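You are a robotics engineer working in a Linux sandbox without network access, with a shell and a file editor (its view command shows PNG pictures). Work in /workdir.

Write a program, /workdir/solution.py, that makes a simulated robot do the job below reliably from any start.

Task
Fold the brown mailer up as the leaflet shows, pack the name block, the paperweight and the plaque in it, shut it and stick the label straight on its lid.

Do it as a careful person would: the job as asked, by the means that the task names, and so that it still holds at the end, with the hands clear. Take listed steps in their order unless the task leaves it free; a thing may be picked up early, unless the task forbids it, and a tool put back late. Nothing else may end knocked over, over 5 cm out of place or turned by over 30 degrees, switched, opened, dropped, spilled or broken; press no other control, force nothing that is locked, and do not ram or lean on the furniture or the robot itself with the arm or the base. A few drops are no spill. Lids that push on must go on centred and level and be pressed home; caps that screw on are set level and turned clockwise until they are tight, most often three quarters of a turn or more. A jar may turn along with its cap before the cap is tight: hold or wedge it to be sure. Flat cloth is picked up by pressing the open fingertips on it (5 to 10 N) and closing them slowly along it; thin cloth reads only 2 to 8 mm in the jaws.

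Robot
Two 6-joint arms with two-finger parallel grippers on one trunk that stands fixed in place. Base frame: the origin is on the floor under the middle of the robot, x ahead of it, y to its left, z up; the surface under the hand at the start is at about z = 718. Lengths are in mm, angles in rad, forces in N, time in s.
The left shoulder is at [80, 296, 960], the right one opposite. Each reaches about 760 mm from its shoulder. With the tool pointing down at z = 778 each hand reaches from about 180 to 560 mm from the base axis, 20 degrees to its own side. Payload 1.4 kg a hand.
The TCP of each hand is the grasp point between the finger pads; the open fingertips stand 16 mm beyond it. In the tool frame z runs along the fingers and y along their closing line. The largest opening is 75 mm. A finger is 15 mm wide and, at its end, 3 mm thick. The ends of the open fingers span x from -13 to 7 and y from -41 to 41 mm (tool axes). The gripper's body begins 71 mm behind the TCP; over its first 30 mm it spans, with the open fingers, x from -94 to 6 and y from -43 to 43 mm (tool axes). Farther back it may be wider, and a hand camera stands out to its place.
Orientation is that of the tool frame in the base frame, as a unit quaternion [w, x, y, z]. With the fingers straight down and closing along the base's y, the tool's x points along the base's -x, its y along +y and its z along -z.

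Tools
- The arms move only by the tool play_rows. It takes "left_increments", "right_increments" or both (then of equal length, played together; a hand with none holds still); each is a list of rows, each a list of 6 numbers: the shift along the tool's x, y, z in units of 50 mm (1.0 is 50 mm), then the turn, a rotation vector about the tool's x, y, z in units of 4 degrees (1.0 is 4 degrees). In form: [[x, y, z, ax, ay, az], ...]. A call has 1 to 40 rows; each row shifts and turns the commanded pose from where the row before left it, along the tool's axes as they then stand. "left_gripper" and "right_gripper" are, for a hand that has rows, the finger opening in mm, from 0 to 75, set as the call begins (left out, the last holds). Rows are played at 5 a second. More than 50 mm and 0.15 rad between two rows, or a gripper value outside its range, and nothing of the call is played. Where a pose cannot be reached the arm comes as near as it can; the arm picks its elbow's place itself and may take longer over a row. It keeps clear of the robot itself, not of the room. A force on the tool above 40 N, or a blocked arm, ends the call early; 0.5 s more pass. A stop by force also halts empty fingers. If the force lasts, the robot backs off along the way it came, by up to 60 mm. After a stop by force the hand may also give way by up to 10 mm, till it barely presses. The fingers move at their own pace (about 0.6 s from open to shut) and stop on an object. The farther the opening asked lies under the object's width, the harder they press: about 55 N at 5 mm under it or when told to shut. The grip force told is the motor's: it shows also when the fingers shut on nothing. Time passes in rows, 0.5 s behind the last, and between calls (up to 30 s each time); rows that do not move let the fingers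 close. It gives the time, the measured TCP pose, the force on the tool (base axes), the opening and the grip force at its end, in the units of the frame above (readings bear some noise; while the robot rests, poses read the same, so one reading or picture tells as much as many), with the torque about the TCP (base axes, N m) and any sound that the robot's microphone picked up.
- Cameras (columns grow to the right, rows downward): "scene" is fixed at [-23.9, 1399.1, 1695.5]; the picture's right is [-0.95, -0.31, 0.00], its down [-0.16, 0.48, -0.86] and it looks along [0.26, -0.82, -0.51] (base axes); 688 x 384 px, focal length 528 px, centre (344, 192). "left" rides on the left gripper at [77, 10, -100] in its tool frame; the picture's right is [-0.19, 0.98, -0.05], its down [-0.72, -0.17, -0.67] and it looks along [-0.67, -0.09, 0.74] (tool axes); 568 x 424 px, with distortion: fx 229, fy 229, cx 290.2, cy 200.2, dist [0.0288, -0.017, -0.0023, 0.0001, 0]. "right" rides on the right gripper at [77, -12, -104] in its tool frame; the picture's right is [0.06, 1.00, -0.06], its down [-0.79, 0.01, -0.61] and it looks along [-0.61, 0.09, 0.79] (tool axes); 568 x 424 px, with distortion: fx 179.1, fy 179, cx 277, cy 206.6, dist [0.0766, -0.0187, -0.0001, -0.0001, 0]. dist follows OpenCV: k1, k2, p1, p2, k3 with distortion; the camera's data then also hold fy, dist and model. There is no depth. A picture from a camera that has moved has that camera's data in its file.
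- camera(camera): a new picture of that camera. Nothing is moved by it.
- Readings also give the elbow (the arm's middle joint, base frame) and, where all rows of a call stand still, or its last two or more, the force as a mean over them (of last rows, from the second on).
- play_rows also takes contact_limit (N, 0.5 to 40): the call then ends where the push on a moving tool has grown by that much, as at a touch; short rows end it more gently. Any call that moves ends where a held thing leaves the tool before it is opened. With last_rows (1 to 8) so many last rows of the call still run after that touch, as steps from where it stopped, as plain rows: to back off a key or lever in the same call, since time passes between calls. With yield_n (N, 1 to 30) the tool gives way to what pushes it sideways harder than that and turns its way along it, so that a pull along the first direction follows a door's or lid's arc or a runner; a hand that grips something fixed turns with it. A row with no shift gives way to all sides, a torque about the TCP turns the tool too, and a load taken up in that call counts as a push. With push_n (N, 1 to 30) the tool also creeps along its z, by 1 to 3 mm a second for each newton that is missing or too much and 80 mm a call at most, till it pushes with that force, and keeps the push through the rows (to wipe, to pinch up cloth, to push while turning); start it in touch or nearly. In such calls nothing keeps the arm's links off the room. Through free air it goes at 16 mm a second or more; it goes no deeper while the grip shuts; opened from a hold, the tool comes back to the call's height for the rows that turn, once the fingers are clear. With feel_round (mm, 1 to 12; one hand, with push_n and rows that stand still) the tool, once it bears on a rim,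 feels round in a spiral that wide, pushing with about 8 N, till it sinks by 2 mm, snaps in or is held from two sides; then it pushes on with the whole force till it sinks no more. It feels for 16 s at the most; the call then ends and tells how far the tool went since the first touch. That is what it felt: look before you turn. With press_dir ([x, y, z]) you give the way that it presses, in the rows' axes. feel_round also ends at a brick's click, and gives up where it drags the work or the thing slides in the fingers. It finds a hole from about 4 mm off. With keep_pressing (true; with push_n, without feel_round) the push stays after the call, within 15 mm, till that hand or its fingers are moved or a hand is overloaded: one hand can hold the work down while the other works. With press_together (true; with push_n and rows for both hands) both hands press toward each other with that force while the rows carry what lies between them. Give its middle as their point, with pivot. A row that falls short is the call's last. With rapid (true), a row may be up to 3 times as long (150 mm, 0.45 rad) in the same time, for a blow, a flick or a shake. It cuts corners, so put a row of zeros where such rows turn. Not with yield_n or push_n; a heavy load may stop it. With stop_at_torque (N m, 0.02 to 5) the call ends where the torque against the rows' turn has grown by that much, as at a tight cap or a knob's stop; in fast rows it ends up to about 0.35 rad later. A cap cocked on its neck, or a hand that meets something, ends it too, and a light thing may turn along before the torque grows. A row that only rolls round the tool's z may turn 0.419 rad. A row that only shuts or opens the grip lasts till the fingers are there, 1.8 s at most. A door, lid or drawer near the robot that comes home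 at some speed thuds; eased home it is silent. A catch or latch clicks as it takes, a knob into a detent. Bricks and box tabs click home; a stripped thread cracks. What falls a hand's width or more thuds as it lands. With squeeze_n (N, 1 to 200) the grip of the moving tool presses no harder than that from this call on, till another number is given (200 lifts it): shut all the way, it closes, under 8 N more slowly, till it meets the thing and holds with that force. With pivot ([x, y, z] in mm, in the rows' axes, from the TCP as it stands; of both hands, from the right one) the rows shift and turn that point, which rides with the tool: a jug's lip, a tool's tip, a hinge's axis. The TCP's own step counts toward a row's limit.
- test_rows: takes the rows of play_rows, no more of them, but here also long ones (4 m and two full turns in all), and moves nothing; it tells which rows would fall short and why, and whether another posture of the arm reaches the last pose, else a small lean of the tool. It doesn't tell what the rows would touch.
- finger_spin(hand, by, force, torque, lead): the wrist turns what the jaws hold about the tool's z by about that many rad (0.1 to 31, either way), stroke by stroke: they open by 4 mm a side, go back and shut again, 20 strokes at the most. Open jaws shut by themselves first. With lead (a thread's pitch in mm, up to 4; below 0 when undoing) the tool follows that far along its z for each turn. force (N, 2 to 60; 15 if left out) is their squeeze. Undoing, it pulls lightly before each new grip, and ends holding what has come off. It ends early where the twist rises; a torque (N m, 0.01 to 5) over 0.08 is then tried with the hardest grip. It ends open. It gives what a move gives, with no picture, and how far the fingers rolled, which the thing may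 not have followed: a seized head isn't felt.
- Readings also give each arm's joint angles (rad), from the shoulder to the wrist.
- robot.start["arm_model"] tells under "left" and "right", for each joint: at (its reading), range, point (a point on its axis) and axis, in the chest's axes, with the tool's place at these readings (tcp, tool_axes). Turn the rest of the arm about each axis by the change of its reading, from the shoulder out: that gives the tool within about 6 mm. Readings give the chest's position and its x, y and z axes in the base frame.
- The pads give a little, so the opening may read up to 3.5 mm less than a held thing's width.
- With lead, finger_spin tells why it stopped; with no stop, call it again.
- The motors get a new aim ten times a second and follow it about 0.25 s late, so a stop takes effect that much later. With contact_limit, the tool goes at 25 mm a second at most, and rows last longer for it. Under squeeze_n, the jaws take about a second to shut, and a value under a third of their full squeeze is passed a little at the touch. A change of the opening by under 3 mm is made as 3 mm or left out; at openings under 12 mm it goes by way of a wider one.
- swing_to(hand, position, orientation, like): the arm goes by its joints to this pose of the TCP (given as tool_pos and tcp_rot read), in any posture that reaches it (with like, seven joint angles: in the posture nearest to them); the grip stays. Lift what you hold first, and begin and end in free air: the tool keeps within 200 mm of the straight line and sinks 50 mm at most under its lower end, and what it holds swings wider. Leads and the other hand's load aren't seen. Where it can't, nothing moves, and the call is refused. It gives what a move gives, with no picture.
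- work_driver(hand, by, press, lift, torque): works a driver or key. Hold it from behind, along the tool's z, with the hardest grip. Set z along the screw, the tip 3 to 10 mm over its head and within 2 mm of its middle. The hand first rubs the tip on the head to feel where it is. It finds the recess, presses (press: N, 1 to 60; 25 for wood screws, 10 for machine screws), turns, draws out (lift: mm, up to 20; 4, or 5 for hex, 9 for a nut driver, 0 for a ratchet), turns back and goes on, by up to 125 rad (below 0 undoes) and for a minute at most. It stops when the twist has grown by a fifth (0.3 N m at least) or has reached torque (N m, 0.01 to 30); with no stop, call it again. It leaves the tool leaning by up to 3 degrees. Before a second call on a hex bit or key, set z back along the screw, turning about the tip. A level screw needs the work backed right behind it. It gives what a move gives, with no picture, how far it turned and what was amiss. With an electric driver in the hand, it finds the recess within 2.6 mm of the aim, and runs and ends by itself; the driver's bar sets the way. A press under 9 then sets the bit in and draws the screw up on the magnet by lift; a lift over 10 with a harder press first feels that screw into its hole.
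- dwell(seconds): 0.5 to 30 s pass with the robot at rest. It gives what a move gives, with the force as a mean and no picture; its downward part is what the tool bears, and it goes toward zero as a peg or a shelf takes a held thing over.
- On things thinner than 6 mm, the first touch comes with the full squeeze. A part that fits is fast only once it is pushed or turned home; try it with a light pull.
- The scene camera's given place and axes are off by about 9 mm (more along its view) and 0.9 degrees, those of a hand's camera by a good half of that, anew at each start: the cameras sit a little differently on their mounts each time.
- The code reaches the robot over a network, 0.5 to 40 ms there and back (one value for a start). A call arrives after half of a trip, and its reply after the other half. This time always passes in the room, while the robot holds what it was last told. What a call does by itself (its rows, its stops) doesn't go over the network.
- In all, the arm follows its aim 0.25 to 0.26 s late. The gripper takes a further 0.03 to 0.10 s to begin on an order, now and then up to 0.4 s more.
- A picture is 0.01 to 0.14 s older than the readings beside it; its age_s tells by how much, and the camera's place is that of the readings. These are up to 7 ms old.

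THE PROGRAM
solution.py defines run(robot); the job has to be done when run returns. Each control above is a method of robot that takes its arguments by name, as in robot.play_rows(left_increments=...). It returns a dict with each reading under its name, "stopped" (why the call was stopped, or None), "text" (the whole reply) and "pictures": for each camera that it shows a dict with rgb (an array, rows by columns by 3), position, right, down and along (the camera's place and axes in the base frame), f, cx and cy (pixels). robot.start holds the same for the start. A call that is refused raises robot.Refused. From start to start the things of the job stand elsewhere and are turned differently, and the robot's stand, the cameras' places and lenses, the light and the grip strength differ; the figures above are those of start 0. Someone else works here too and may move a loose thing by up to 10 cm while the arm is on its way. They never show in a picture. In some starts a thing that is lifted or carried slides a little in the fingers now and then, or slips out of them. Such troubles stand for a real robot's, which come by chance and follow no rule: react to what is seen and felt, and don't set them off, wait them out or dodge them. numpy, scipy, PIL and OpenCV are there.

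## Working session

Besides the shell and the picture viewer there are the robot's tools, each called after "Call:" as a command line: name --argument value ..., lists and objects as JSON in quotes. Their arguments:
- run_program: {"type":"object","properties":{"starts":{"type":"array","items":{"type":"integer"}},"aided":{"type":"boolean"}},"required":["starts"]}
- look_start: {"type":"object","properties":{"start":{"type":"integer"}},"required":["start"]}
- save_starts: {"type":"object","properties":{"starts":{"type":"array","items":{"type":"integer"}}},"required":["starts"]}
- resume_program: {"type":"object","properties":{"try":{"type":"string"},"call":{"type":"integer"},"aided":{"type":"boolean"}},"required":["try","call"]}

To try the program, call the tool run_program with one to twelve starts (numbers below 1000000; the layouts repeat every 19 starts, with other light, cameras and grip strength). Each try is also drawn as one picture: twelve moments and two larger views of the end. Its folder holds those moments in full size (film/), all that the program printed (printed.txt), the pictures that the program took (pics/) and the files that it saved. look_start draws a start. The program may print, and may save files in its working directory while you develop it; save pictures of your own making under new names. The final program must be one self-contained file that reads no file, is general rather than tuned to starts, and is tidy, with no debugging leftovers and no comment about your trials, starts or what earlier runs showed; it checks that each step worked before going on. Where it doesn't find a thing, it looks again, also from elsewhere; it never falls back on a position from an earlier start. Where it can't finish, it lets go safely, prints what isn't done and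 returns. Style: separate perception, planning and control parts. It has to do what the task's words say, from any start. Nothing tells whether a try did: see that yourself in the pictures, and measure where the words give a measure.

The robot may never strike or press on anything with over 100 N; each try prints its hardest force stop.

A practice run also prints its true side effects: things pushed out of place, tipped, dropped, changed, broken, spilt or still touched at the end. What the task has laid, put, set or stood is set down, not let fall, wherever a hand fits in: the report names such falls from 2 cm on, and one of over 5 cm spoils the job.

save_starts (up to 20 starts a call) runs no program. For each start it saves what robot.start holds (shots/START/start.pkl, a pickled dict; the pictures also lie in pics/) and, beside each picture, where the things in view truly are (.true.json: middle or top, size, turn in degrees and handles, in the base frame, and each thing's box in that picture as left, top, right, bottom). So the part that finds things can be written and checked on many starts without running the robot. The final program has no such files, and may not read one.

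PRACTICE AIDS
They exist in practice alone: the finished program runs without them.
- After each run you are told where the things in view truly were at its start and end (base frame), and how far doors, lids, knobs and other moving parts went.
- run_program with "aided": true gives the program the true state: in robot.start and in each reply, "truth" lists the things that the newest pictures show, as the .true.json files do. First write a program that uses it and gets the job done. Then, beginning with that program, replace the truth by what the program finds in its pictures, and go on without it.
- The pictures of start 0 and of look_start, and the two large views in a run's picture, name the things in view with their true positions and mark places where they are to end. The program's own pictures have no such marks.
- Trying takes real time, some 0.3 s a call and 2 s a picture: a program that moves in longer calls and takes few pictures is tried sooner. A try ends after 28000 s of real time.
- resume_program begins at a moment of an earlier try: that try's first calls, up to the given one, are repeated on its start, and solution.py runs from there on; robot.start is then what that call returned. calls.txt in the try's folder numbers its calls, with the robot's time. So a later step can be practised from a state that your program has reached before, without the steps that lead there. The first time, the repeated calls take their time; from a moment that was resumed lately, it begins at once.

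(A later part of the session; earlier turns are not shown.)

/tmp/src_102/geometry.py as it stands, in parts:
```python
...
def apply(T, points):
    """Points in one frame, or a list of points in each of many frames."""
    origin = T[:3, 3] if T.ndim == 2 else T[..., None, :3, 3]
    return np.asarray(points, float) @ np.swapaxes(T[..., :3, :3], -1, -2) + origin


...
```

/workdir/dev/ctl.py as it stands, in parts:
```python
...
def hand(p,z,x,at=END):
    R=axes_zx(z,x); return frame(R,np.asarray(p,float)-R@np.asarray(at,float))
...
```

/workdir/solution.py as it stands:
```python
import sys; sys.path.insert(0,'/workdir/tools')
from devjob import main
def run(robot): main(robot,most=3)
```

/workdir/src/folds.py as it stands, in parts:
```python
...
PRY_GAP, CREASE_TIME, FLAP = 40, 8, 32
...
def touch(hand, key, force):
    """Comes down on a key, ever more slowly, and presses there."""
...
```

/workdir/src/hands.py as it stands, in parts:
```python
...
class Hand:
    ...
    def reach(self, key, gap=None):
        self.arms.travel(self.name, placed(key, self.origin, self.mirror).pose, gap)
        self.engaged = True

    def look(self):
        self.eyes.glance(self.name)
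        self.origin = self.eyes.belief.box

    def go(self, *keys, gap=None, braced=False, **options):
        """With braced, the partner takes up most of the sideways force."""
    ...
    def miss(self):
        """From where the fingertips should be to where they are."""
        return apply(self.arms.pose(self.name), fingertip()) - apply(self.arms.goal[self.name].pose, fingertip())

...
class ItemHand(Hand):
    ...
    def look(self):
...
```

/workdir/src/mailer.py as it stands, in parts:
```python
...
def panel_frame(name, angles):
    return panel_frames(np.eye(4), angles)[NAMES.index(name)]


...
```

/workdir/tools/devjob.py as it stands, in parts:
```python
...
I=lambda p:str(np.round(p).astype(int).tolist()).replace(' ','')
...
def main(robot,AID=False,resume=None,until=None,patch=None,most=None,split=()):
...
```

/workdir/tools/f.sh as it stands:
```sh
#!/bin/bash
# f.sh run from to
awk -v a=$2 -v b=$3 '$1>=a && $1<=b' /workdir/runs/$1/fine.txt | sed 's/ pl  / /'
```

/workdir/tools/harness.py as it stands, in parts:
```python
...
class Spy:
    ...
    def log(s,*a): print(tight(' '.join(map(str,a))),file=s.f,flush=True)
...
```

```bash
cd /workdir && cat src/mailer.py src/arm.py; for s in 58 61 64 65; do echo "== $s"; n=$(grep -m1 "fold_back" runs/103_start$s/log.txt | awk '{print $2}'); tools/f.sh 103_start$s $((n+13)) $((n+17)) | cut -c1-130; done
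```

```text
from arm import *

# ======================================================================================================
# Model of the mailer: origin in the middle of its floor, x to its right, y toward its lid
# ======================================================================================================

HALF_CARD = 1.5
Panel = namedtuple('Panel', 'parent hinge outward outline')


def cut_panels():
    def mirrored(outline):
        return [(-x, y) for x, y in outline[::-1]]

    middle = {
        'floor': (None, 0, [(88, -53.5), (88, 53.5)]),
        'front': ('floor', -53.5, [(4, -97), (8, -99.5), (10.5, -103.5), (11, -107.5), (85, -107.5),
                                   (85, -53.5)]),
        'back': ('floor', 53.5, [(85, 53.5), (85, 108.5), (77, 108.5)]),
        'lid': ('back', 108.5, [(77, 108.5), (77, 204), (77, 212), (72.5, 212)]),
        'tuck': ('lid', 212, [(72.5, 212), (71.7, 240), (69, 249.7), (62.2, 257), (52, 260.5)])}
    ear = [(85, 56.5), (130, 56.5), (133.5, 59.5), (133.5, 90.6), (109, 104), (85, 106)]
    sides = {
        'front ear': ('front', 85, [(x, -y) for x, y in ear[::-1]]),
        'back ear': ('back', 85, ear),
        'wing': ('lid', 77, [(77, 110), (84, 112), (96, 119.3), (108, 130.7), (122.3, 154.5), (122.3, 189),
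                             (77, 205)]),
        'outer': ('floor', 88, [(88, -54.5), (143, -54.5), (143, -50.5), (143, 50.5), (143, 54.5),
                                (88, 54.5)]),
        'top': ('outer', 143, [(143, -50.5), (150, -50.5), (150, 50.5), (143, 50.5)]),
        'inner': ('top', 150, [(150, -50.5), (202, -47.5), (202, -36), (204.5, -34), (204.5, -20), (202, -18),
                               (202, 18), (204.5, 20), (204.5, 34), (202, 36), (202, 47.5), (150, 50.5)])}
    panels = {name: Panel(parent, y * Y, np.sign(y) * Y, np.array(half + mirrored(half)))
              for name, (parent, y, half) in middle.items()}
    for (side, sign), (name, (parent, x, outline)) in product((('right ', 1), ('left ', -1)), sides.items()):
        panels[side + name] = Panel(side + parent if parent in sides else parent, sign * x * X, sign * X,
                                    np.array(outline if sign > 0 else mirrored(outline), float))
    return panels


PANELS = cut_panels()
NAMES = list(PANELS)
HINGES = NAMES[1:]
SLOTS = [np.array([(78.5, 16), (78.5, 38), (83.5, 38), (83.5, 16)])[::i * j] * (i, j)
         for i, j in product((1, -1), repeat=2)]


def draw_blank():
    sheet = np.zeros((800, 880), np.uint8)
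    for number, panel in enumerate(PANELS.values()):
        cv2.fillPoly(sheet, [np.round((panel.outline + [220, 120]) * 2).astype(np.int32)], number + 1)
    return sheet.astype(np.int8) - 1


BLANK = draw_blank()


def panel_at(x, y):
    """The number of the panel at points of the flat blank, or -1."""
    return BLANK[(2 * y + 240.5).clip(0, 799).astype(int), (2 * x + 440.5).clip(0, 879).astype(int)]


def hangs_on(name, hinge):
    return name is not None and (name == hinge or hangs_on(PANELS[name].parent, hinge))


def panel_frames(box, angles):
    """For each panel, the frame that takes its points from the flat blank to where the folds put them."""
    frames = {'floor': box}
    for name in HINGES:
        parent, hinge, (x, y, _), _ = PANELS[name]
        fold = np.eye(4)
        fold[:3, :3] = rot(np.array([y, -x, 0]) * angles.get(name, 0) * DEG)
        fold[:3, 3] = hinge - fold[:3, :3] @ hinge
        frames[name] = frames[parent] @ fold
    return np.array(list(frames.values()))


def panel_frame(name, angles):
    return panel_frames(np.eye(4), angles)[NAMES.index(name)]


def folded(frames, numbers, points):
    return np.einsum('nij,nj->ni', frames[numbers, :3, :3], points) + frames[numbers, :3, 3]


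def panel_solids(box, angles):
    return [solid(T, np.r_[panel.outline.min(0), -HALF_CARD], np.r_[panel.outline.max(0), HALF_CARD])
            for T, panel in zip(panel_frames(box, angles), PANELS.values())]


def sample_edges(step=5):
    """Points along the panels' borders: panel, place, outward normal, and the panel beyond (or -1)."""
    samples = []
    for number, panel in enumerate(PANELS.values()):
        for outline in [panel.outline] + ([] if panel.parent else SLOTS):
            corners = np.c_[outline, np.zeros(len(outline))]
            for a, b in zip(corners, np.roll(corners, -1, 0)):
                count = max(1, int(norm(b - a) / step - 1)) if norm(b - a) >= 7 else 0
                samples += [(number, (a + b) / 2 + unit(b - a) * step * (i - (count - 1) / 2),
                             np.cross(unit(b - a), Z)) for i in range(count)]
    numbers, points, normals = map(np.array, zip(*samples))
    return numbers, points, normals, panel_at(*(points + normals).T[:2])


def sample_faces(step=12):
    points = grid(np.arange(-198, 200, step), np.arange(-102, 260, step), [0]).reshape(-1, 3)
    numbers = panel_at(*points.T[:2])
    return numbers[numbers >= 0], points[numbers >= 0]


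EDGE_PANEL, EDGE_POINT, EDGE_NORMAL, EDGE_BEYOND = sample_edges()
FACE_PANEL, FACE_POINT = sample_faces()
MOVED_BY = np.array([[hangs_on(name, hinge) for hinge in HINGES] for name in NAMES])


def swap_sides(angles):
    """The folds of the mailer's mirror image."""
    def twin(name):
        side, _, part = name.partition(' ')
        return f'{OTHER[side]} {part}' if part else name

    return {twin(name): angle for name, angle in angles.items()}
from geometry import *

# ======================================================================================================
# Model of the robot
# ======================================================================================================

HANDS = ('left', 'right')
SIDE = {'left': 1, 'right': -1}
OTHER = {'left': 'right', 'right': 'left'}
SHOULDER = {hand: np.array([60, 300 * SIDE[hand], 960.]) for hand in HANDS}
LIMITS = np.array([[-2.5, -1.535, .28, -1.535, -1.535, -2.059], [2.5, 2.059, 3.05, 1.535, 1.535, 2.059]])
UPPER_ARM, FOREARM, CRANK, WRIST = 264, np.hypot(60, 245), np.arctan2(60, 245), 74
WRIST_TO_TCP = np.array([44, 0, 166.3])
JOINT_LEVER = np.array([450, 450, 350, 250, 200, 130.])
JOINT_STIFFNESS = np.array([290, 280, 225, 13.2, 13.2, 13.2]) * 1e3
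JOINT_LAG = np.array([.002, .002, .002, .009, .009, .009])
FINGER_BALLS = np.array([(1, 1.5, 10, 6), (-6, 2, -4, 11), (-4, 5, -24, 11), (-26, 5, -26, 12),
                         (-8, 10, -50, 15), (-40, 10, -52, 17), (-74, 10, -58, 18)])
HAND_BALLS = np.array([(x, y, -88, 31) for x in (-21, -67) for y in (-20, 20)]
                      + [(-44, 0, -125, 36), (-44, 0, -166, 36), (35, 0, -111, 16), (82, 0, -110, 24)])
TRUNK = [solid(np.eye(4), (-200, -436, 785), (164, 436, 866)),
         solid(np.eye(4), (0, -370, 860), (125, -235, 1000)),
         solid(np.eye(4), (0, 235, 860), (125, 370, 1000))]


def fingertip(offset=0):
    """A point of the fingers' ends, this far along their closing line."""
    return np.array([1, offset, 16.])


def leaning(toward, by, camera):
    """A tool that points down with its camera toward one azimuth, then leans its wrist toward another."""
    return rot(by * DEG * heading(toward + 90)) @ axes(-Z, heading(camera))


def tool_at(point, R, offset=0):
    return frame(R, point - R @ fingertip(offset))


def forward(hand, q):
    """Tool frames, joint places and joint axes for joint angles."""
    base = turn(2, q[..., 0])
    places = [SHOULDER[hand] + reach * base[..., 0] for reach in (0, 20)]
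    for length, pitch in ((UPPER_ARM, q[..., 1]), (FOREARM, q[..., 1] + q[..., 2] - CRANK),
                          (WRIST, q[..., 1:4].sum(-1))):
        link = base @ turn(1, pitch)
        places.append(places[-1] + length * link[..., 2])
    R = link @ turn(0, q[..., 4]) @ turn(2, q[..., 5])
    return (frame(R, places[-1] + R @ WRIST_TO_TCP), np.stack(places + places[-1:], -2),
            np.stack([base[..., 2]] + 3 * [base[..., 1]] + [link[..., 0], R[..., 2]], -2))


def inverse(hand, T):
    """Joint angles for tool frames, and how far they stay from the limits (below 0: out of reach)."""
    wrist = T[..., :3, 3] - T[..., :3, :3] @ WRIST_TO_TCP - SHOULDER[hand]
    azimuth = np.arctan2(wrist[..., 1], wrist[..., 0])
    R = turn(2, -azimuth) @ T[..., :3, :3]
    pitch = np.arctan2(R[..., 0, 2], R[..., 2, 2]) % (2 * np.pi)
    out, up = norm(wrist[..., :2]) - 20 - WRIST * np.sin(pitch), wrist[..., 2] - WRIST * np.cos(pitch)
    stretch = (out ** 2 + up ** 2 - UPPER_ARM ** 2 - FOREARM ** 2) / (2 * UPPER_ARM * FOREARM)
    bend = np.arccos(np.clip(stretch, -1, 1))
    rise = np.arctan2(out, up) - np.arctan2(FOREARM * np.sin(bend), UPPER_ARM + FOREARM * np.cos(bend))
    q = np.stack([azimuth, rise, bend + CRANK, pitch - rise - bend - CRANK,
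                  -np.arcsin(np.clip(R[..., 1, 2], -1, 1)), np.arctan2(R[..., 1, 0], R[..., 1, 1])], -1)
    return q, np.minimum(np.minimum(q - LIMITS[0], LIMITS[1] - q).min(-1), .94 - stretch)


def loaded(hand, q, force):
    """The joint angles to ask for, so that the soft arm rests at q and its fingertips exert the force."""
    T, places, joint_axes = forward(hand, q)
    tip = T[..., :3, :3] @ fingertip() + T[..., :3, 3]
    return q + dot(np.cross(joint_axes, tip[..., None, :] - places), force[..., None, :]) / JOINT_STIFFNESS


def balls(hand, q, gap):
    """Centres and radii of balls that cover the fingers, the hand and the forearm."""
    T, places, joint_axes = forward(hand, q)
    finger = FINGER_BALLS + [0, gap / 2, 0, 0]
    tool = np.vstack([finger, finger * [1, -1, 1, 1], HAND_BALLS])
    elbow, knuckle, wrist = (places[..., i, :] for i in (2, 3, 4))
    arm = [wrist - 66 * joint_axes[..., 4, :], (wrist + knuckle) / 2 - 34 * joint_axes[..., 4, :]]
    arm += [knuckle + share * (elbow - knuckle) for share in (0, .25, .5, .75, 1)]
    return (np.concatenate([apply(T, tool[:, :3]), np.stack(arm, -2)], -2),
            np.r_[tool[:, 3], 37, 28, 48, 36, 36, 45, 55])


class Reading:
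    """What the motors of one arm tell."""

    def __init__(self, reply, hand):
        w, *xyz = reply[hand + '_tcp_rot']
        self.hand = hand
        self.pose = frame(Rotation.from_quat([*xyz, w]).as_matrix(), reply[hand + '_tool_pos'])
        self.joints = inverse(hand, self.pose)[0]
        self.gap = reply[hand + '_finger_gap']
        self.force = np.array(reply[hand + '_ft_force'])
== 58
242 l[-11,236,6] d[-3,-5,-1] F[0,8,10] g40 r[-9,-40,-2] d[1,-1,-5] F[-1,-6,19] g0
243 l[-11,219,85] d[-2,-7,0] F[3,7,-1] g41 r[-9,-39,-2] d[0,-1,-5] F[-1,-6,18] g0 b11 l14 t5
244 l[-9,252,41] d[0,0,-1] F[-2,-2,1] g40 r[-9,-43,-3] d[0,-4,-6] F[-1,-1,22] g0 b0 l1 t0
245 l[-10,279,31] d[-1,0,1] F[-2,-4,1] g0
246 l[-6,258,11] d[5,18,-14] F[-1,8,1] g0 y113
== 61
175 l[-9,235,7] d[-4,-5,-1] F[-2,7,11] g40 r[-10,-38,-2] d[0,0,-5] F[1,-6,21] g0
176 l[-9,219,83] d[-4,-7,-2] F[0,7,0] g41 r[-10,-38,-2] d[0,1,-4] F[-1,-10,21] g0 b10 l14 t6
177 l[-7,252,41] d[-2,0,0] F[-3,-2,1] g40 r[-10,-41,-3] d[0,-2,-5] F[1,-2,20] g0 b0 l1 t0
178 l[-5,278,32] d[-1,0,1] F[-2,-4,2] g0
179 l[-6,232,28] d[-2,-3,3] F[1,2,-1] g0
== 64
119 l[12,-37,-1] d[2,1,-3] F[2,-4,19] g0 r[7,240,5] d[-1,-1,0] F[-1,2,9] g40
120 l[12,-36,0] d[2,2,-3] F[0,-6,19] g0 r[7,239,6] d[-1,-3,0] F[-2,6,9] g40
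121 l[12,-35,-1] d[2,3,-3] F[1,-8,21] g0 r[7,221,85] d[-1,-5,1] F[0,6,0] g40 b11 l13 t5
122 l[12,-37,-1] d[2,0,-3] F[-1,-2,19] g0 r[11,253,40] d[3,0,1] F[-4,-1,-1] g40 b0 l1 t0
123 r[9,281,29] d[1,2,1] F[2,-1,2] g0
== 65
97 l[10,-38,-4] d[1,0,-5] F[-1,-3,19] g0 r[10,240,5] d[1,-1,-1] F[-1,1,9] g40
98 l[10,-37,-3] d[1,2,-4] F[1,-6,19] g0 r[9,237,6] d[0,-3,0] F[1,8,4] g40
99 l[10,-36,-3] d[1,2,-4] F[-3,-6,19] g0 r[7,206,90] d[-2,-20,6] F[-1,0,-2] g40
100 l[10,-40,-3] d[0,-2,-5] F[0,-1,18] g0 r[8,252,38] d[-1,0,-2] F[-3,0,0] g40
101 r[9,280,29] d[0,2,0] F[1,0,2] g0
```

```bash
cd /workdir && grep -n "pry(" /tmp/src_102/folds.py; grep "fold_back" runs/103_start65/log.txt; tools/f.sh 103_start65 84 240 | grep -E "\[-?[0-9]+,(2[0-2][0-9]),(8|9)[0-9]\]" | cut -c1-140; for r in runs/08[5-9]_* runs/09[0-3]_*; do for n in $(grep "raise_side" $r/log.txt | grep "^ *fold" | awk '{print $2}'); do echo "== $r $(grep "fold $n " $r/log.txt | cut -c1-40)"; tools/f.sh ${r#runs/} $((n+10)) $((n+20)) | grep -E " (ro|lo|rt|lt|ri|li)-?[0-9]" | head -3 | sed -E 's/[lr]\[[-0-9,]+\] d\S+ F\S+ g0//' | cut -c1-130; done; done 2>/dev/null | head -70
```

```text
102:def pry(hand, crease, radius, angle, leans, pushes, lift):
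122:        pry(hand, crease, 54, 30, (7, 7), (12, 14), 4)
123:    pry(hand, crease, 54, 64, (18, 33), (9, 4), 3.5)
154:        pry(hand, crease, 207, 22, (16, 16), (8, 9), 1.2)
192:        pry(hand, crease, 116.5, 28, (12, 12), (8.5, 10), 1.5)
fold 84 r+1 fold_back[15] r1 + l+1 pin[20] r0
fold 127 r+1 fold_back[15] r1 + l+1 pin[20] r1
fold 170 r+1 fold_back[30] r2 + l+1 pin[20] r0
99 l[10,-36,-3] d[1,2,-4] F[-3,-6,19] g0 r[7,206,90] d[-2,-20,6] F[-1,0,-2] g40
142 l[14,-36,-2] d[5,3,-4] F[-2,-5,21] g0 r[5,204,91] d[-4,-22,6] F[-3,-1,-1] g40
185 l[10,-36,-3] d[2,2,-4] F[-3,-6,22] g0 r[14,221,83] d[2,-5,0] F[-2,7,0] g41 b10 l14 t6
== runs/087_start41 fold 323 r+1 raise_side[0, 44] r1 + l-1 
== runs/087_start41 fold 349 r+1 raise_side[0, 50] r0 + l-1 
== runs/087_start41 fold 375 r+1 raise_side[15, 50] r1 + l-1
== runs/087_start43 fold 299 r+1 raise_side[0, 44] r1 + l-1 
314 l[-24,-3,2] d[1,-4,-2] F[-2,0,17] g50 r[140,-22,89] d[-12,6,2] F[0,0,-3] g40 ro2
== runs/087_start43 fold 325 r+1 raise_side[15, 50] r1 + l-1
340 l[-22,-2,2] d[2,-3,-2] F[-3,-1,16] g50 r[146,-28,89] d[-7,-1,1] F[1,-1,-2] g40 ro37 rt11 ri10
341 l[-23,-3,1] d[0,-3,-3] F[-1,0,16] g50 r[195,-30,45] d[1,-2,-1] F[-1,2,-1] g40 ro11 rt0 ri-0
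343  ro74 rt8 ri6
== runs/087_start43 fold 352 l-1 raise_side[0, 50] r0 + r+1 
367 l[-140,-29,87] d[12,1,1] F[0,0,-1] g40 r[25,-5,1] d[0,-3,-3] F[4,0,16] g50 lo3 lt-2
== runs/087_start43 fold 378 l-1 raise_side[0, 50] r0 + r+1 
390 l[-179,-23,3] d[5,1,-1] F[-12,-2,3] g41 r[24,-1,2] d[-2,-3,-1] F[5,0,14] g50 lo8 lt-7 li-8
393 l[-144,-24,86] d[7,1,0] F[-2,1,0] g40 r[26,-2,0] d[0,-3,-3] F[2,0,20] g50 lo34 lt14 li13
394 l[-194,-25,44] d[-2,-1,0] F[0,2,0] g40 r[28,-1,-1] d[3,-3,-4] F[2,-2,19] g50 lo12 lt0 li0
== runs/087_start46 fold 258 r+1 raise_side[0, 50] r0 + l-1 
== runs/087_start46 fold 284 r+1 raise_side[0, 44] r1 + l-1 
== runs/087_start46 fold 310 r+1 raise_side[0, 50] r0 + l-1 
== runs/087_start48 fold 332 r+1 raise_side[0, 44] r1 + l-1 
347 l[-24,-2,-1] d[2,-3,-3] F[-3,-3,19] g50 r[138,-24,87] d[-12,2,1] F[0,0,-1] g40 ro2
== runs/087_start48 fold 358 r+1 raise_side[0, 38] r2 + l-1 
370 l[-22,-4,1] d[4,-3,-2] F[-10,-4,18] g50 r[177,-26,3] d[-6,1,0] F[12,4,6] g41 ro9 rt-7 ri-8
373 l[-25,-3,-1] d[1,-2,-3] F[-4,-4,20] g50 r[145,-26,85] d[-6,1,-1] F[1,0,-1] g40 ro35 rt12 ri11
374 l[-28,-3,-1] d[-1,-3,-4] F[-1,-1,21] g50 r[192,-28,43] d[1,-1,-1] F[0,2,-3] g40 ro10 rt-0 ri-0
== runs/087_start48 fold 402 l-1 raise_side[0, 38] r2 + r+1 
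== runs/087_start48 fold 428 l-1 raise_side[15, 44] r2 + r+1
440 l[-180,-27,6] d[6,-2,1] F[-11,-1,1] g41 r[21,-3,2] d[-2,-3,-2] F[8,1,12] g50 lo2 yaw-89
== runs/087_start48 fold 454 l-1 raise_side[15, 38] r3 + r+1
466 l[-180,-29,6] d[7,-1,1] F[-12,-2,1] g41 r[21,-4,2] d[-2,-3,-1] F[8,2,14] g50 lo8 lt-8 li-8
469 l[-144,-27,89] d[10,0,2] F[-1,0,-2] g40 r[23,-4,2] d[0,-3,-2] F[1,1,13] g50 lo38 lt11 li10
470 l[-194,-27,45] d[1,0,0] F[2,3,0] g40 r[25,-4,1] d[2,-3,-2] F[0,1,15] g50 lo12 lt-0 li0
== runs/088_start46 fold 258 r+1 raise_side[0, 50] r0 + l-1 
272 l[-22,-2,0] d[2,-2,-3] F[-3,2,19] g50 r[181,-28,25] d[-2,0,0] F[3,-2,0] g40 ro6 rt5 ri4
273 l[-23,-2,-1] d[1,-2,-3] F[0,1,18] g50 r[196,-27,7] d[1,1,-1] F[0,0,2] g40 ro-0 rt1 ri1
276 l[-20,-2,0] d[4,-2,-2] F[-6,3,17] g49 r[179,-25,25] d[-4,3,0] F[6,2,-2] g41 ro2 rt8 ri8
== runs/088_start46 fold 501 r+1 raise_side[0, 44] r1 + l-1 
515 l[-22,-3,-1] d[2,-4,-3] F[-2,-1,18] g50 r[181,-27,24] d[-3,2,0] F[4,1,-1] g40 ro6 rt4 ri4
516 l[-24,-3,-1] d[0,-4,-3] F[0,2,19] g50 r[194,-29,6] d[-1,-1,-1] F[2,-2,1] g40 ro-0 rt1 ri1
519 l[-20,-4,0] d[4,-4,-2] F[-6,1,18] g49 r[179,-26,25] d[-5,3,1] F[6,2,-1] g41 ro3 rt8 ri7
== runs/088_start46 fold 713 r+1 raise_side[0, 38] r2 + l-1 
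727 l[-23,-4,0] d[1,-4,-3] F[-2,0,15] g50 r[181,-26,23] d[-2,1,0] F[3,-1,-3] g40 ro5 rt4 ri4
728 l[-25,-4,-1] d[-1,-4,-3] F[0,1,18] g50 r[196,-27,7] d[1,0,0] F[0,-1,2] g40 ro-0 rt1 ri1
731 l[-21,-4,0] d[3,-4,-2] F[-6,3,18] g50 r[179,-24,23] d[-4,4,0] F[9,0,-1] g41 ro2 rt8 ri8
== runs/088_start46 fold 925 r+1 raise_side[0, 38] r2 + l-1 
939 l[-24,-4,-1] d[2,-4,-3] F[-1,-2,17] g50 r[181,-25,24] d[-2,0,0] F[4,1,-3] g40 ro6 rt5 ri4
940 l[-25,-4,-1] d[0,-4,-4] F[1,0,18] g50 r[193,-25,7] d[-1,0,0] F[0,0,1] g40 ro-0 rt1 ri1
943 l[-22,-4,0] d[4,-4,-3] F[-5,1,17] g50 r[179,-23,24] d[-4,2,1] F[6,0,0] g41 ro2 rt8 ri8
== runs/088_start46 fold 1137 r+1 raise_side[0, 44] r1 + l-1
1151 l[-25,-6,-1] d[2,-5,-4] F[-2,0,19] g50 r[181,-29,24] d[-1,0,0] F[3,-1,-3] g40 ro6 rt5 ri5
1152 l[-27,-5,-1] d[0,-5,-4] F[-1,1,17] g50 r[193,-29,7] d[0,0,1] F[0,-1,3] g40 ro-0 rt1 ri1
1155 l[-24,-6,0] d[3,-5,-3] F[-4,0,19] g50 r[179,-27,23] d[-2,2,0] F[7,1,-2] g41 ro2 rt8 ri8
== runs/089_start46 fold 258 r+1 raise_side[0, 50] r0 + l-1 
272 l[-20,-1,0] d[4,-1,-3] F[-5,2,21] g50 r[180,-27,25] d[-4,1,1] F[5,-1,-2] g40 ro4 rt6 ri6
273 l[-23,-2,-1] d[1,-2,-4] F[0,1,20] g50 r[197,-27,6] d[2,0,-2] F[0,0,1] g40 ro-0 rt0 ri0
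276 l[-20,-1,0] d[4,-2,-3] F[-5,0,18] g50 r[176,-24,36] d[-5,3,-1] F[6,0,-1] g40 ro6 rt10 ri10
```

```bash
cd /workdir && tools/f.sh 089_start46 268 296 | sed -E 's/l\[[-0-9,]+\] d\S+ F\S+ g50//' | cut -c1-100; cat runs/089_start46/solution.py | head -40
```

```text
268 r[192,-28,2] d[0,-1,-1] F[1,3,16] g40
269 r[192,-28,3] d[1,0,-2] F[-1,2,8] g40
270  r[180,-27,5] d[-5,0,0] F[14,-2,3] g41
271  r[182,-27,3] d[-3,0,-2] F[6,-1,10] g40
272  r[180,-27,25] d[-4,1,1] F[5,-1,-2] g40 ro4 rt6 ri6
273  r[197,-27,6] d[2,0,-2] F[0,0,1] g40 ro-0 rt0 ri0
274  r[180,-24,4] d[-5,4,-1] F[13,2,3] g41
275  r[182,-24,3] d[-3,4,-2] F[7,-1,8] g40
276  r[176,-24,36] d[-5,3,-1] F[6,0,-1] g40 ro6 rt10 ri10
277  r[196,-28,7] d[1,0,-1] F[0,-1,2] g40 ro0 rt-0 ri0
278  r[180,-25,4] d[-5,3,-1] F[11,0,4] g41
279  r[182,-25,3] d[-3,3,-2] F[7,2,6] g40
280  r[172,-25,48] d[-6,2,0] F[6,-1,-1] g40 ro10 rt12 ri12
281  r[195,-28,6] d[0,0,-2] F[0,-2,1] g40 ro0 rt0 ri0
282  r[180,-24,4] d[-5,3,-1] F[14,-4,5] g41
283  r[182,-24,3] d[-3,3,-2] F[6,3,7] g40
284  r[171,-25,48] d[-6,3,0] F[4,0,0] g40 ro10 rt13 ri13
285  r[195,-27,7] d[0,0,-1] F[1,0,2] g40 ro0 rt-0 ri-0
286  r[180,-24,4] d[-5,3,-1] F[11,-1,4] g41
287  r[183,-24,3] d[-2,3,-2] F[4,-3,3] g40
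288  r[167,-23,50] d[-11,4,2] F[1,1,-1] g40
289  r[196,-28,8] d[2,-1,0] F[0,0,1] g40
290  r[142,-13,17] d[-39,14,12] F[0,-1,1] g40 y-33
291  r[165,-19,7] d[-16,8,2] F[0,-2,3] g40
292  r[160,-24,51] d[-13,2,4] F[0,1,-2] g40
293  r[191,-28,9] d[0,-1,0] F[-1,0,1] g40
294  r[179,-25,4] d[-2,1,-1] F[14,0,6] g41
295  r[180,-25,3] d[-1,1,-2] F[11,-2,6] g41
296  r[162,-25,51] d[-13,1,4] F[6,-2,1] g40 rt30 ri20
import sys; sys.path.insert(0,'/workdir/tools')
from devjob import *
import folds
def patch(job,spy,L):
    def edge():
        a=L['tangles'](); return apply(panel_frame('right inner',a),(204.5,0,0))[2]
    def pry(hand,crease,radius,*_):
        lean=12
        def key(z=0,out=0,**load): return crease.key(z/radius/DEG,radius+out,lean,PRY_GAP,**load)
        hand.reach(key(out=9,above=30),PRY_GAP); hand.look()
        touch(hand,key(out=7),7)
        for push,speed,top in ((7,10,20),(7,10,32),(7,10,44),(7,3,44),(4,10,44),(4,3,44),(10,10,44),(10,3,44),(7,0,90)):
            hand.go(key(out=7,down=1),key(push=6,down=3),key(push=13,down=5),hold=1,braced=True)
            hand.go(key(push=3,down=8),key(push=3,down=8),key(push=push,down=4+.4*push),braced=True)
            z0=hand.miss()[2]; o=''
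            if speed:
                hand.go(*(key(z,push=push,lift=min(1.5,z/20)) for z in np.r_[-1,0,1,2,np.arange(4,top,speed),top]),braced=True); o=f'{radius*np.sin(top/radius)+hand.miss()[2]-z0:.1f}/{edge():.1f}'
            else:
                for z in np.r_[0,2,np.arange(4,top,8)]: hand.go(key(z,push=7-z/36,lift=min(1.5,z/20)),braced=True); o+=f' {radius*np.sin(z/radius)+hand.miss()[2]-z0:.1f}/{edge():.1f}'
            a=L['tangles'](); o+=str([round(a['right '+n]) for n in('outer','top','inner')])
            hand.go(key(top*.8),key(15),key(15,10),key(3,10),braced=True)
            spy.log('X',push,speed,top,o,'rest',round(edge(),1))
        raise KeyboardInterrupt
    old=folds.pry
    folds.pry=lambda hand,*a,**k: pry(hand,*a) if isinstance(hand,Hand) else old(hand,*a,**k)
def run(robot): main(robot,resume='087_start46/at258',patch=patch,most=1)
```

```bash
cd /workdir && grep "^X" runs/088_start46/log.txt | head -8; grep "^X" runs/089_start46/log.txt; tools/f.sh 089_start46 296 325 | sed -E 's/l\[[-0-9,]+\] d\S+ F\S+ g50//' | cut -c1-100; cat src/steps.py src/job.py
```

```text
X 12 0 p4s1:21 p8s1:20 p12s1:21 p4s8:21 p8s8:21 0.9/0.4 2.8/2.0 4.0/3.5 4.4/3.9 6.5/5.5 9.0/8.2 13.2/12.4 rest 2.2
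X -8 0 p4s1:0 p8s1:0 p12s1:0 p4s8:0 p8s8:0 1.7/0.0 2.6/0.0 2.8/0.0 3.7/0.0 5.0/0.0 8.1/0.0 12.9/0.0 rest 0.0
X 0 0 p4s1:0 p8s1:0 p12s1:0 p4s8:0 p8s8:0 2.4/0.0 3.8/0.0 5.6/0.0 6.8/0.0 8.3/0.0 11.8/0.0 15.0/0.0 rest 0.0
X 5 0 p4s1:22 p8s1:23 p12s1:0 p4s8:0 p8s8:0 2.9/0.0 4.9/0.0 6.5/0.0 7.1/0.0 8.8/0.0 11.3/0.0 15.1/0.0 rest -0.0
X 25 0 p4s1:0 p8s1:0 p12s1:0 p4s8:0 p8s8:0 6.2/0.0 8.1/0.0 8.8/0.0 10.9/0.0 12.7/0.0 14.7/0.0 18.7/0.0 rest -0.0
X 5 20 p4s1:20 p8s1:22 p12s1:21 p4s8:20 p8s8:21 1.0/0.6 1.7/1.0 2.7/2.3 3.7/3.1 5.9/5.3 8.9/8.2 12.9/12.2 rest 2.2
X 12 35 p4s1:19 p8s1:22 p12s1:21 p4s8:0 p8s8:0 10.7/0.0 12.5/0.0 13.8/0.0 15.3/0.0 17.2/0.0 20.5/0.0 24.6/0.0 rest -0.0
X 12 0 p4s1:20 p8s1:20 p12s1:21 p4s8:21 p8s8:22 0.6/0.2 1.0/0.4 2.5/1.8 4.2/3.5 6.1/5.3 9.2/8.8 12.8/12.1 rest 2.1
X 7 10 20 22.5/21.1[4, 6, 6] rest 0.9
X 7 10 32 32.8/31.5[6, 10, 10] rest 0.4
X 7 10 44 44.7/43.4[10, 12, 12] rest 1.2
X 7 3 44 44.3/43.6[10, 13, 13] rest -0.0
X 4 10 44 46.8/0.2[0, 0, 0] rest 0.2
X 4 3 44 44.0/0.0[0, 0, 0] rest 0.0
X 10 10 44 48.4/45.7[0, 30, 20] rest 15.8
X 10 3 44 49.7/71.3[22, 22, 13] rest 19.2
X 7 0 90 2.3/35.5 6.0/39.4 9.8/42.8 17.6/48.1 26.2/52.1 34.2/55.3 40.7/59.6 47.5/63.2 55.1/66.5 60.8/69.2 66.4/73.0 72.5/77.3 78.0/80.7[29, 21, 12] rest 18.6
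296  r[162,-25,51] d[-13,1,4] F[6,-2,1] g40 rt30 ri20
297  r[193,-26,8] d[1,0,0] F[0,-3,1] g40 rt10 ri5
298  r[154,-21,12] d[-28,6,8] F[5,-1,2] g40 rt26 ri16
299  r[167,-21,6] d[-15,6,1] F[5,-2,3] g40 rt19 ri11
300  r[146,-17,55] d[-29,9,8] F[1,0,-2] g40 ro22 rt22
301  r[193,-26,8] d[1,0,0] F[0,0,1] g40 ro2 rt9 ri5
302  r[155,-20,12] d[-27,6,7] F[5,-4,3] g40 ro0 rt26 ri16
303  r[167,-19,5] d[-15,7,0] F[2,-4,1] g40 ro6 rt14 ri8
304  r[165,-20,7] d[-18,6,2] F[1,1,-1] g40 rt16
305  r[163,-20,11] d[-19,6,4] F[2,0,-2] g40 ro8
306  r[162,-20,15] d[-20,6,6] F[0,2,-2] g40 ro10
307  r[160,-20,22] d[-21,6,6] F[0,1,-3] g40 ro12
308  r[161,-21,31] d[-20,6,6] F[-1,1,-3] g40 ro15
309  r[160,-21,39] d[-19,5,6] F[-1,2,-2] g40
310  r[158,-21,45] d[-19,5,5] F[1,0,-2] g40 ro18 rt18 ri10
311  r[157,-22,52] d[-18,5,4] F[0,2,-3] g40
312  r[156,-22,60] d[-16,4,5] F[2,-2,-1] g40 ro20 rt20
313  r[154,-22,66] d[-14,4,3] F[1,0,-3] g40 ri12
314  r[151,-22,71] d[-13,4,2] F[2,0,-2] g40 ro24
315  r[147,-23,78] d[-12,4,2] F[1,0,-2] g40 ro27
316  r[145,-23,83] d[-10,4,1] F[2,1,-3] g40 ro29
317  r[194,-26,8] d[2,0,0] F[1,-2,2] g40 ro3 rt8 ri4
318 r[194,-26,8] d[2,0,0] F[0,-2,1] g40
319 r[199,-29,72] d[1,-2,0] F[0,0,-2] g40 ro6
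320 
321 
322 l[-300,-280,279] d[0,0,-2] F[-2,2,1] g75
323 r[364,-28,282] d[4,-3,0] F[-1,0,-1] g75
from loads import *

# ======================================================================================================
# Planning: the steps of the job, and the ways in which each can be done
# ======================================================================================================

Step = namedtuple('Step', 'name subject least result ways')
Handle = namedtuple('Handle', 'role drag')
# For each item: its spot in the mailer, the closing direction, the lean, and the cameras' sides with tilts.
PACKING = {'name block': ((-20, 24), -90, 20, ((-1, 0), (-1, 15), (1, 15), (1, 30), (-1, 30))),
           'paperweight': ((43, -3), -90, 10, ((1, 0), (1, 15), (-1, 15), (-1, 25))),
           'plaque': ((-22, -17), 0, 0, ((-1, 30), (-1, 38)))}


class Role:
    """What one hand does in a step; risk tells how far that is from the preferred way to do it."""

    def __init__(self, hand, mirror, action, *arguments, risk=0):
        self.hand, self.mirror, self.action, self.arguments, self.risk = hand, mirror, action, arguments, risk

    def act(self, actor):
        self.action(actor, *self.arguments)


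def roles(hand, mirror, action, *choices):
    """An action with every combination of its arguments, which are listed from the preferred one on."""
    return [Role(hand, mirror, action, *(value for _, value in picks), risk=sum(rank for rank, _ in picks))
            for picks in product(*map(enumerate, choices))]


def risk_of(way):
    return sum(role.risk for role in way)


def wall_ways(action, point, leans, force):
    """One hand works on the front or the back wall while the other pins the floor down."""
    ways = []
    for hand, mirror in product(HANDS, (1, -1)):
        holders = [role for camera in (1, -1) for role in roles(
            OTHER[hand], mirror, pin, [point], [across(-90, lean, camera, tilt) for lean, tilt in leans], [force])]
        ways += product(roles(hand, mirror, action, (0, 15, 30)), holders)
    return ways


def side_steps(hand):
    """The steps for the side of the mailer that this hand has before it."""
    mirror, other = -SIDE[hand], OTHER[hand]
    pinning = [(25, 0)], [leaning(toward, lean, toward) for toward, lean in (
        (-15, 35), (-35, 35), (0, 35), (-15, 22), (-50, 25))], [16], [50]
    on_floor = roles(other, -mirror, pin, *pinning)
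    on_front = roles(other, -mirror, grip_wall, [(50, -53.5, 27)], [leaning(0, lean, 0) for lean in (45, 35, 55)], [9])
    upright = roles(other, -mirror, pin_upright, (35, 25), *pinning) if hand == 'right' else on_floor

    def step(name, least, result, action, choices, holders, subject=None):
        least, result = ({f'{hand} {part}': angle for part, angle in folds.items()} for folds in (least, result))
        return Step(name.format(hand), subject, least, result, list(product(roles(hand, mirror, action, *choices),
                                                                            holders)))

    rolling = step('roll the {} side in', {'outer': 80, 'inner': 72},
                   dict.fromkeys(('outer', 'top', 'inner', 'front ear', 'back ear'), 90),
                   fold_side, ((0, 15), (28, 20)), upright, 'tabs')
    rolling.result.update(front=90, back=90)
    return ([step(f'fold the {{}} {end} ear', {f'{end} ear': 66}, {f'{end} ear': 85}, fold_ear,
                  ([end], [leaning(toward, 49, camera + roll) for roll in (0, 20)]), on_floor)
             for end, toward, camera in (('front', -10, -125), ('back', -30, -133))],
            [step('raise the {} side', {'outer': 22}, {'outer': 38}, raise_side, ((0, 15), (50, 44, 38)), on_floor)],
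            [rolling],
            [step('bend the {} wing', {'wing': 35}, {'wing': 55}, bend_wing, [(50, 65)], on_front),
             step('crimp the {} wing', {'wing': 84}, {'wing': 92}, crimp_wing, [(65, 55)], on_front)])


def packing_step(name):
    spot, toward, lean, styles = PACKING[name]
    return Step(f'pack the {name}', name, {}, {},
                [(Role(hand, 1, set_down, item_grasp(name, toward, *style), np.r_[spot, HALF_CARD], lean),)
                 for hand, style in product(HANDS, styles)])


def parking_roles(name):
    return [Role(hand, 1, set_down, item_grasp(name, toward, 1, tilt), np.zeros(3), 0, risk=abs(tilt) / 15)
            for tilt, toward, hand in product((0, 20, 40, 55, -15, -30), (90, 0), HANDS)
            if toward or ITEMS[name].size[0] < 60]


def label_step(peelings):
    ways = []
    for hand in HANDS:
        pressers = [Role(OTHER[hand], 1, press_label, leaning(toward, lean, toward))
                    for lean, toward in product((30, 45), 90 - SIDE[hand] * np.array([90, 55, 120]))]
        ways += product(pressers, [Role(hand, 1, lay_label, swing, camera, slope, risk=(abs(swing) + slope) / 10)
                                   for (peeler, swing, camera), slope in product(peelings, (42, 52)) if peeler == hand])
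    return Step('stick the label on', 'label', {}, {}, ways)


def job_steps(peelings):
    """All steps in their order, given the roles by which the label can be had from its feeder."""
    walls = [Step('pry the front wall up', None, {'front': 11}, {'front': 20},
                  wall_ways(pry_front, (40, 30), list(product((-20, -8), (0, 20, 40))), 22)),
             Step('fold the back wall', None, {'back': 68},
                  {'back': 85, 'lid': -18, 'right back ear': -12, 'left back ear': -12},
                  wall_ways(fold_back, (10, -38), list(product([16], (0, 15, 30))), 20)),
             Step('fold the front wall', None, {'front': 72},
                  {'front': 85, 'right front ear': -16, 'left front ear': -16},
                  wall_ways(fold_front, (40, 14), list(product((0, -6, 6), (20, 35, 50))), 18))]
    ears, outsides, insides, wings = (right + left for right, left in zip(side_steps('right'), side_steps('left')))
    tuck_ways = [way for hand in HANDS for way in product(
        roles(hand, -SIDE[hand], bend_tuck, (45, 60)),
        roles(OTHER[hand], SIDE[hand], grip_wall, [(50, -53.5, 27)], [leaning(0, lean, 0) for lean in (45, 55)], [9]))]
    return [*walls, *ears, *outsides, *insides, *map(packing_step, PACKING), *wings,
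            Step('bend the tuck flap', None, {'tuck': 45}, {'tuck': 58, 'lid': -10}, tuck_ways),
            Step('shut the lid', None, {'lid': 85}, {'lid': 92, 'tuck': 88},
                 [(role,) for hand in HANDS for role in roles(hand, -SIDE[hand], shut_lid, (15, 30))]),
            label_step(peelings)]


def handles(angles):
    """The holds by which one hand can move the mailer; drag tells how hard they make it to turn on the spot."""
    def pressing(point, towards, drag, gap=75):
        return [Handle(role, drag) for hand, mirror in product(HANDS, (1, -1)) for role in roles(
            hand, mirror, pin, [point], [leaning(toward, lean, toward) for lean in (12, 32) for toward in towards],
            [19], [gap])]

    if angles['lid'] > 60:
        return pressing((0, 0, 55), (0, -45, -90, 45), 350)
    if angles['front'] > 60:
        return [Handle(role, 0) for hand, mirror in product(HANDS, (1, -1)) for role in roles(
            hand, mirror, grip_wall, [apply(panel_frame('front', angles), (30, -81, 0))],
            [across(-90, 92 - angles['front'], 1, tilt) for tilt in (0, 20, 40)], [0])]
    y, gap = (-10, 60) if angles['back'] > 40 else (0, 75)
    holds = pressing((176, y), (0, 25, -25, 180), 110, gap) + pressing((115, y * 1.4), (0, 25, -25, 180), 120, gap)
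    if angles['back'] + angles['lid'] < 5:
        holds += pressing((0, 81), (90, 65, -65, -90), 250) + pressing((0, 236), (90, 70, -70, -90), 180)
        holds += pressing((0, 0), (0, 45, -45), 350)
    return holds
from planner import *

# ======================================================================================================
# The job
# ======================================================================================================

MOST_TRIES, MOST_TURNS = 5, 16


class Job:
    def __init__(self, robot):
        self.belief = Belief()
        self.scene = Scene(self.belief)
        self.arms = Arms(robot, self.belief, self.scene.obstacles)
        self.eyes = Eyes(self.arms, self.scene)
        self.planner = Planner(self.scene)
        self.peelings, self.steps = {}, job_steps({})
        self.tried, self.intent = Counter(), {}

    def do(self):
        self.arms.synchronise()
        self.eyes.survey()
        self.peelings = self.planner.peelings()
        self.steps = job_steps(self.peelings)
        while self.steps:
            self.complete(self.steps[0])
            del self.steps[0]

    def complete(self, step):
        """Works at a step, and looks at the outcome, until it is done."""
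        self.tried.clear()
        trouble, went_through = 'it does not stay as it should', False
        for _ in range(MOST_TURNS):
            tries = sum(self.tried[way] for way in step.ways)
            if self.achieved(step, tries, went_through):
                return
            if tries == MOST_TRIES:
                break
            self.intent = {}
            try:
                went_through |= self.advance(step)
            except Setback as setback:
                trouble = setback
            self.eyes.inspect(self.intent)
        raise Setback(f'could not {step.name}: {trouble}')

    def achieved(self, step, tries, went_through):
        """Folds are judged by the eye, more leniently after some tries; a subject also by the hand."""
        leniency = 1 - .02 * max(tries - 1, 0)
        return (all(self.belief.angles[name] >= least * leniency for name, least in step.least.items())
                and (went_through or not step.subject or step.subject == 'tabs' and tries > 2))

    def advance(self, step):
        """Does a step and gives True, or else does the first thing that has to be done before it."""
        way = self.planner.best_way(step.ways, self.tried)
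        if way is None:
            self.move_mailer()
            return False
        if self.clear_for(way, self.belief.state[PLACE][None], step.subject):
            return False
        if step.subject in ITEMS:
            return self.pack(step)
        self.tried[way] += 1
        self.intent = step.result
        (self.stick_label if step.subject == 'label' else self.fold)(way)
        return True

    @contextmanager
    def hands_for(self, way):
        """The hands for a way's roles; at the end they let go and draw back, whatever has happened."""
        hands = [Hand(self.eyes, role.hand, role.mirror, OTHER[role.hand]) for role in way]
        self.arms.park(OTHER[way[-1].hand])
        with ExitStack() as leaving:
            for hand in reversed(hands):
                leaving.callback(hand.leave)
            yield hands

    def fold(self, way):
        with self.hands_for(way) as hands:
            for role, hand in zip(way[::-1], hands[::-1]):
                role.act(hand)

    def move_mailer(self):
        number, role, path = self.planner.best_handle(self.planner.itinerary(self.steps)[0], self.tried)
        if not self.clear_for([role], path):
            self.tried[number] += 1
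            with self.hands_for([role]) as (hand,):
                role.act(hand)
                self.intent = {'place': path[-1]}
                hand.drag(path)

    def clear_for(self, way, path, but=None):
        """Puts the loose things aside that lie in the way. Tells whether there were any."""
        names = [name for name in self.planner.items_in_the_way(way, path) if name != but]
        if names:
            self.eyes.locate_item(names[0])
            self.put_aside(names[0], self.planner.itinerary(self.steps))
        return bool(names)

    def put_aside(self, wanted, paths, packers=None):
        """Puts an item out of the way; or, if its neighbours leave no room to get at it, one of them."""
        items = self.scene.items
        for name in sorted(items, key=lambda name: norm((items[name] - items[wanted])[:2])):
            plan = self.planner.best_parking(name, packers or [role for role, in packing_step(name).ways], paths)
            if plan:
                putter, old_place, new_place = plan
                self.carry(name, putter, old_place, level(new_place, self.belief.table))
                items[name] = new_place
                return
            packers = None
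        raise Setback(f'the {wanted} is out of reach')

    def pack(self, step):
        """Puts an item into the mailer and gives True, or else puts it where a hand can get it for that."""
        name, eases = step.subject, self.planner.way_eases(step.ways, self.belief.angles, self.belief.box[None])
        packers = [role for (role,), ease in zip(step.ways, eases) if ease > 0]
        self.eyes.locate_item(name)
        if not self.scene.in_mailer(name):
            pick = self.planner.best_pick(name, packers)
            if pick is None:
                self.put_aside(name, [self.belief.state[PLACE][None]], packers)
                return False
            self.tried[pick[:1]] += 1
            self.carry(name, *pick, self.belief.box)
        del self.scene.items[name]
        return True

    def carry(self, name, putter, place, destination):
        """Takes an item to its destination; if that fails, it goes back to where it lay."""
        grasp, hand = putter.arguments[0], ItemHand(self.eyes, putter.hand, name, place)
        self.arms.park(OTHER[hand.name])
        source = hand.origin
        try:
            pick_up(hand, grasp)
            self.arms.loads[hand.name] = apply(inv(grasp.key.pose), corners(ITEMS[name].size))
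            self.scene.held, hand.origin = name, destination
            putter.act(hand)
        except Setback:
            if hand.holds():
                self.arms.synchronise()
                hand.origin = source
                set_down(hand, grasp, np.zeros(3), 0)
            if self.scene.held:
                self.scene.items[name] = place_of(self.arms.pose(hand.name))
            raise
        finally:
            self.scene.held = None
            self.arms.loads.clear()
            hand.leave()

    def stick_label(self, way):
        pressing, laying = way
        with self.hands_for(way) as (presser, layer):
            self.eyes.locate_label(layer.name)
            self.peelings[layer.name, *laying.arguments[:2]].act(LabelHand(self.eyes, layer.name))
            self.arms.loads[layer.name] = apply(inv(label_key(-27, 0, 0, *laying.arguments[:2]).pose),
                                                corners(LABEL_SIZE))
            laying.act(layer)
            pressing.act(presser)
            self.arms.loads.clear()
            let_label_go(layer, *laying.arguments)
            layer.leave()
            self.arms.park(layer.name)
            presser.leave()
            smooth_label(presser, *pressing.arguments)
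        self.scene.settled.add('label')


def run(robot):
    job = Job(robot)
    try:
        job.do()
    except Setback as setback:
        print(f'Stopped: {setback}. Not done: {", ".join(step.name for step in job.steps)}.')
    for hand in HANDS:
        with suppress(Setback):
            job.arms.park(hand)
```

```bash
cd /workdir && cat > solution.py <<'EOF'
import sys; sys.path.insert(0,'/workdir/tools')
from devjob import *
import folds
def patch(job,spy,L):
    def edge():
        a=L['tangles'](); return apply(panel_frame('tuck',a),(0,260.5,0))[2]
    def pry(hand,crease,radius,*_):
        def key(z=0,out=0,**load): return crease.key(z/radius/DEG,radius+out,lean,PRY_GAP,**load)
        first=True
        for lean,down,top,p1 in ((16,7,20,8),(16,12,20,8),(12,7,20,8),(12,12,20,8),(8,7,20,8),(8,12,20,8),(5,12,20,8),(20,12,20,8),(10,12,120,11)):
            if first: hand.reach(key(out=9,above=30),PRY_GAP); hand.look(); first=False
            touch(hand,key(out=7),7); push=8
            hand.go(key(out=7,down=1),key(push=6,down=3),key(push=13,down=5),hold=1,braced=True)
            hand.go(key(push=3,down=8),key(push=3,down=8),key(push=push,down=down),braced=True)
            z0=hand.miss()[2]; F=hand.arms.reading[hand.name].force
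            hand.go(*(key(z,push=np.interp(z,(0,top),(push,p1)),lift=min(1.2,z/40)) for z in np.r_[-1,0,1,2,np.arange(4,top,12),top]),braced=True); o=f'{radius*np.sin(top/radius)+hand.miss()[2]-z0:.1f}/{edge():.1f}'
            a=L['tangles'](); o+=str([round(a[n]) for n in('back','lid','tuck')])
            hand.go(key(top),key(top*.8),key(15),key(15,14),braced=True)
            spy.log('X',lean,down,top,I(F),o,'rest',round(edge(),1))
        raise KeyboardInterrupt
    old=folds.pry
    folds.pry=lambda hand,*a,**k: pry(hand,*a) if isinstance(hand,Hand) else old(hand,*a,**k)
def run(robot): main(robot,resume='103_start65/at84',patch=patch,most=1)
EOF
sed -n 84,86p runs/103_start65/calls.txt | cut -c1-100
```

```text
84 185.9 s camera
85 196.0 s play_rows
86 197.2 s play_rows
```

Call:
resume_program --try "103_start65" --call 84 --aided true

```text
start 65: the program ran to its end; ended at 315 s after 69 calls; force stops 0; side effects: none; picture: runs/104_start65/film.png
truly, at the start (base frame, mm): brown mailer middle [458.0, 58.0, 726.0], turned 168.0 degrees; name block middle [267.0, 302.0, 733.0], turned 65.0 degrees; brown mailer inside top [457.0, 54.0, 727.0], turned 168.0 degrees; paperweight middle [361.0, 422.0, 732.0], turned -68.0 degrees; plaque middle [478.0, 274.0, 732.0], turned -171.0 degrees; label middle [549.0, -261.0, 800.0], turned -78.0 degrees; brown mailer right front ear middle [368.0, 158.0, 726.0], turned to -0.0 degrees (shut 90.0, open 0.0); brown mailer right inner wall middle [284.0, 94.0, 726.0], turned to 0.0 degrees (shut 90.0, open 0.0); brown mailer right wall top middle [314.0, 88.0, 726.0], turned to 0.0 degrees (shut 90.0, open 0.0); brown mailer right outer wall middle [344.0, 82.0, 726.0], turned to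 -0.0 degrees (shut 90.0, open 0.0); brown mailer front wall middle [474.0, 137.0, 726.0], turned to 0.0 degrees (shut 90.0, open 0.0); brown mailer tuck flap middle [410.0, -173.0, 726.0], turned to -0.0 degrees (shut 90.0, open 0.0); brown mailer right back ear middle [335.0, 2.0, 726.0], turned to 0.0 degrees (shut 90.0, open 0.0); label feeder middle [591.0, -252.0, 762.0], turned -78.0 degrees; brown mailer right lid wing middle [330.0, -80.0, 726.0], turned to 0.0 degrees (shut 90.0, open 0.0); brown mailer lid middle [425.0, -99.0, 726.0], turned to -0.0 degrees (shut 90.0, open 0.0)
truly, at the end (base frame, mm): brown mailer middle [457.0, 57.0, 726.0], turned 168.0 degrees; name block middle [267.0, 302.0, 733.0], turned 65.0 degrees; brown mailer inside top [456.0, 53.0, 727.0], turned 168.0 degrees; paperweight middle [361.0, 422.0, 732.0], turned -68.0 degrees; plaque middle [478.0, 274.0, 732.0], turned -171.0 degrees; label middle [549.0, -261.0, 800.0], turned -78.0 degrees; brown mailer tuck flap middle [410.0, -173.0, 744.0], turned to 0.1 degrees (shut 90.0, open 0.0); brown mailer right front ear middle [367.0, 155.0, 736.0], turned to -0.0 degrees (shut 90.0, open 0.0); brown mailer right inner wall middle [284.0, 93.0, 726.0], turned to -0.0 degrees (shut 90.0, open 0.0); brown mailer right wall top middle [313.0, 87.0, 726.0], turned to -0.0 degrees (shut 90.0, open 0.0); brown mailer right lid wing middle [330.0, -81.0, 733.0], turned to 0.0 degrees (shut 90.0, open 0.0); brown mailer right outer wall middle [344.0, 80.0, 726.0], turned to 0.3 degrees (shut 90.0, open 0.0); brown mailer front wall middle [473.0, 134.0, 737.0], turned to 23.4 degrees (shut 90.0, open 0.0); brown mailer lid middle [425.0, -100.0, 733.0], turned to 8.1 degrees (shut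 90.0, open 0.0); label feeder middle [591.0, -252.0, 762.0], turned -78.0 degrees; brown mailer left lid wing middle [520.0, -120.0, 733.0], turned to 0.0 degrees (shut 90.0, open 0.0)
truly, parts that move: brown mailer right front ear turns from 90 (shut) to 0 (open) degrees: -0 at the start, -0 to -0 on the way, -0 at the end; brown mailer right inner wall turns from 90 (shut) to 0 (open) degrees: 0 at the start, 0 to 0 on the way, -0 at the end; brown mailer right wall top turns from 90 (shut) to 0 (open) degrees: 0 at the start, 0 to 0 on the way, -0 at the end; brown mailer right outer wall turns from 90 (shut) to 0 (open) degrees: -0 at the start, -0 to 0.5 on the way, 0.3 at the end; brown mailer front wall turns from 90 (shut) to 0 (open) degrees: 0 at the start, 0 to 54.2 on the way, 23.4 at the end; brown mailer tuck flap turns from 90 (shut) to 0 (open) degrees: -0 at the start, -0.1 to 6.1 on the way, 0.1 at the end; brown mailer right back ear turns from 90 (shut) to 0 (open) degrees: 0 at the start, 0 to 0 on the way, 0 at the end; brown mailer right lid wing turns from 90 (shut) to 0 (open) degrees: 0 at the start, 0 to 0 on the way, 0 at the end
```

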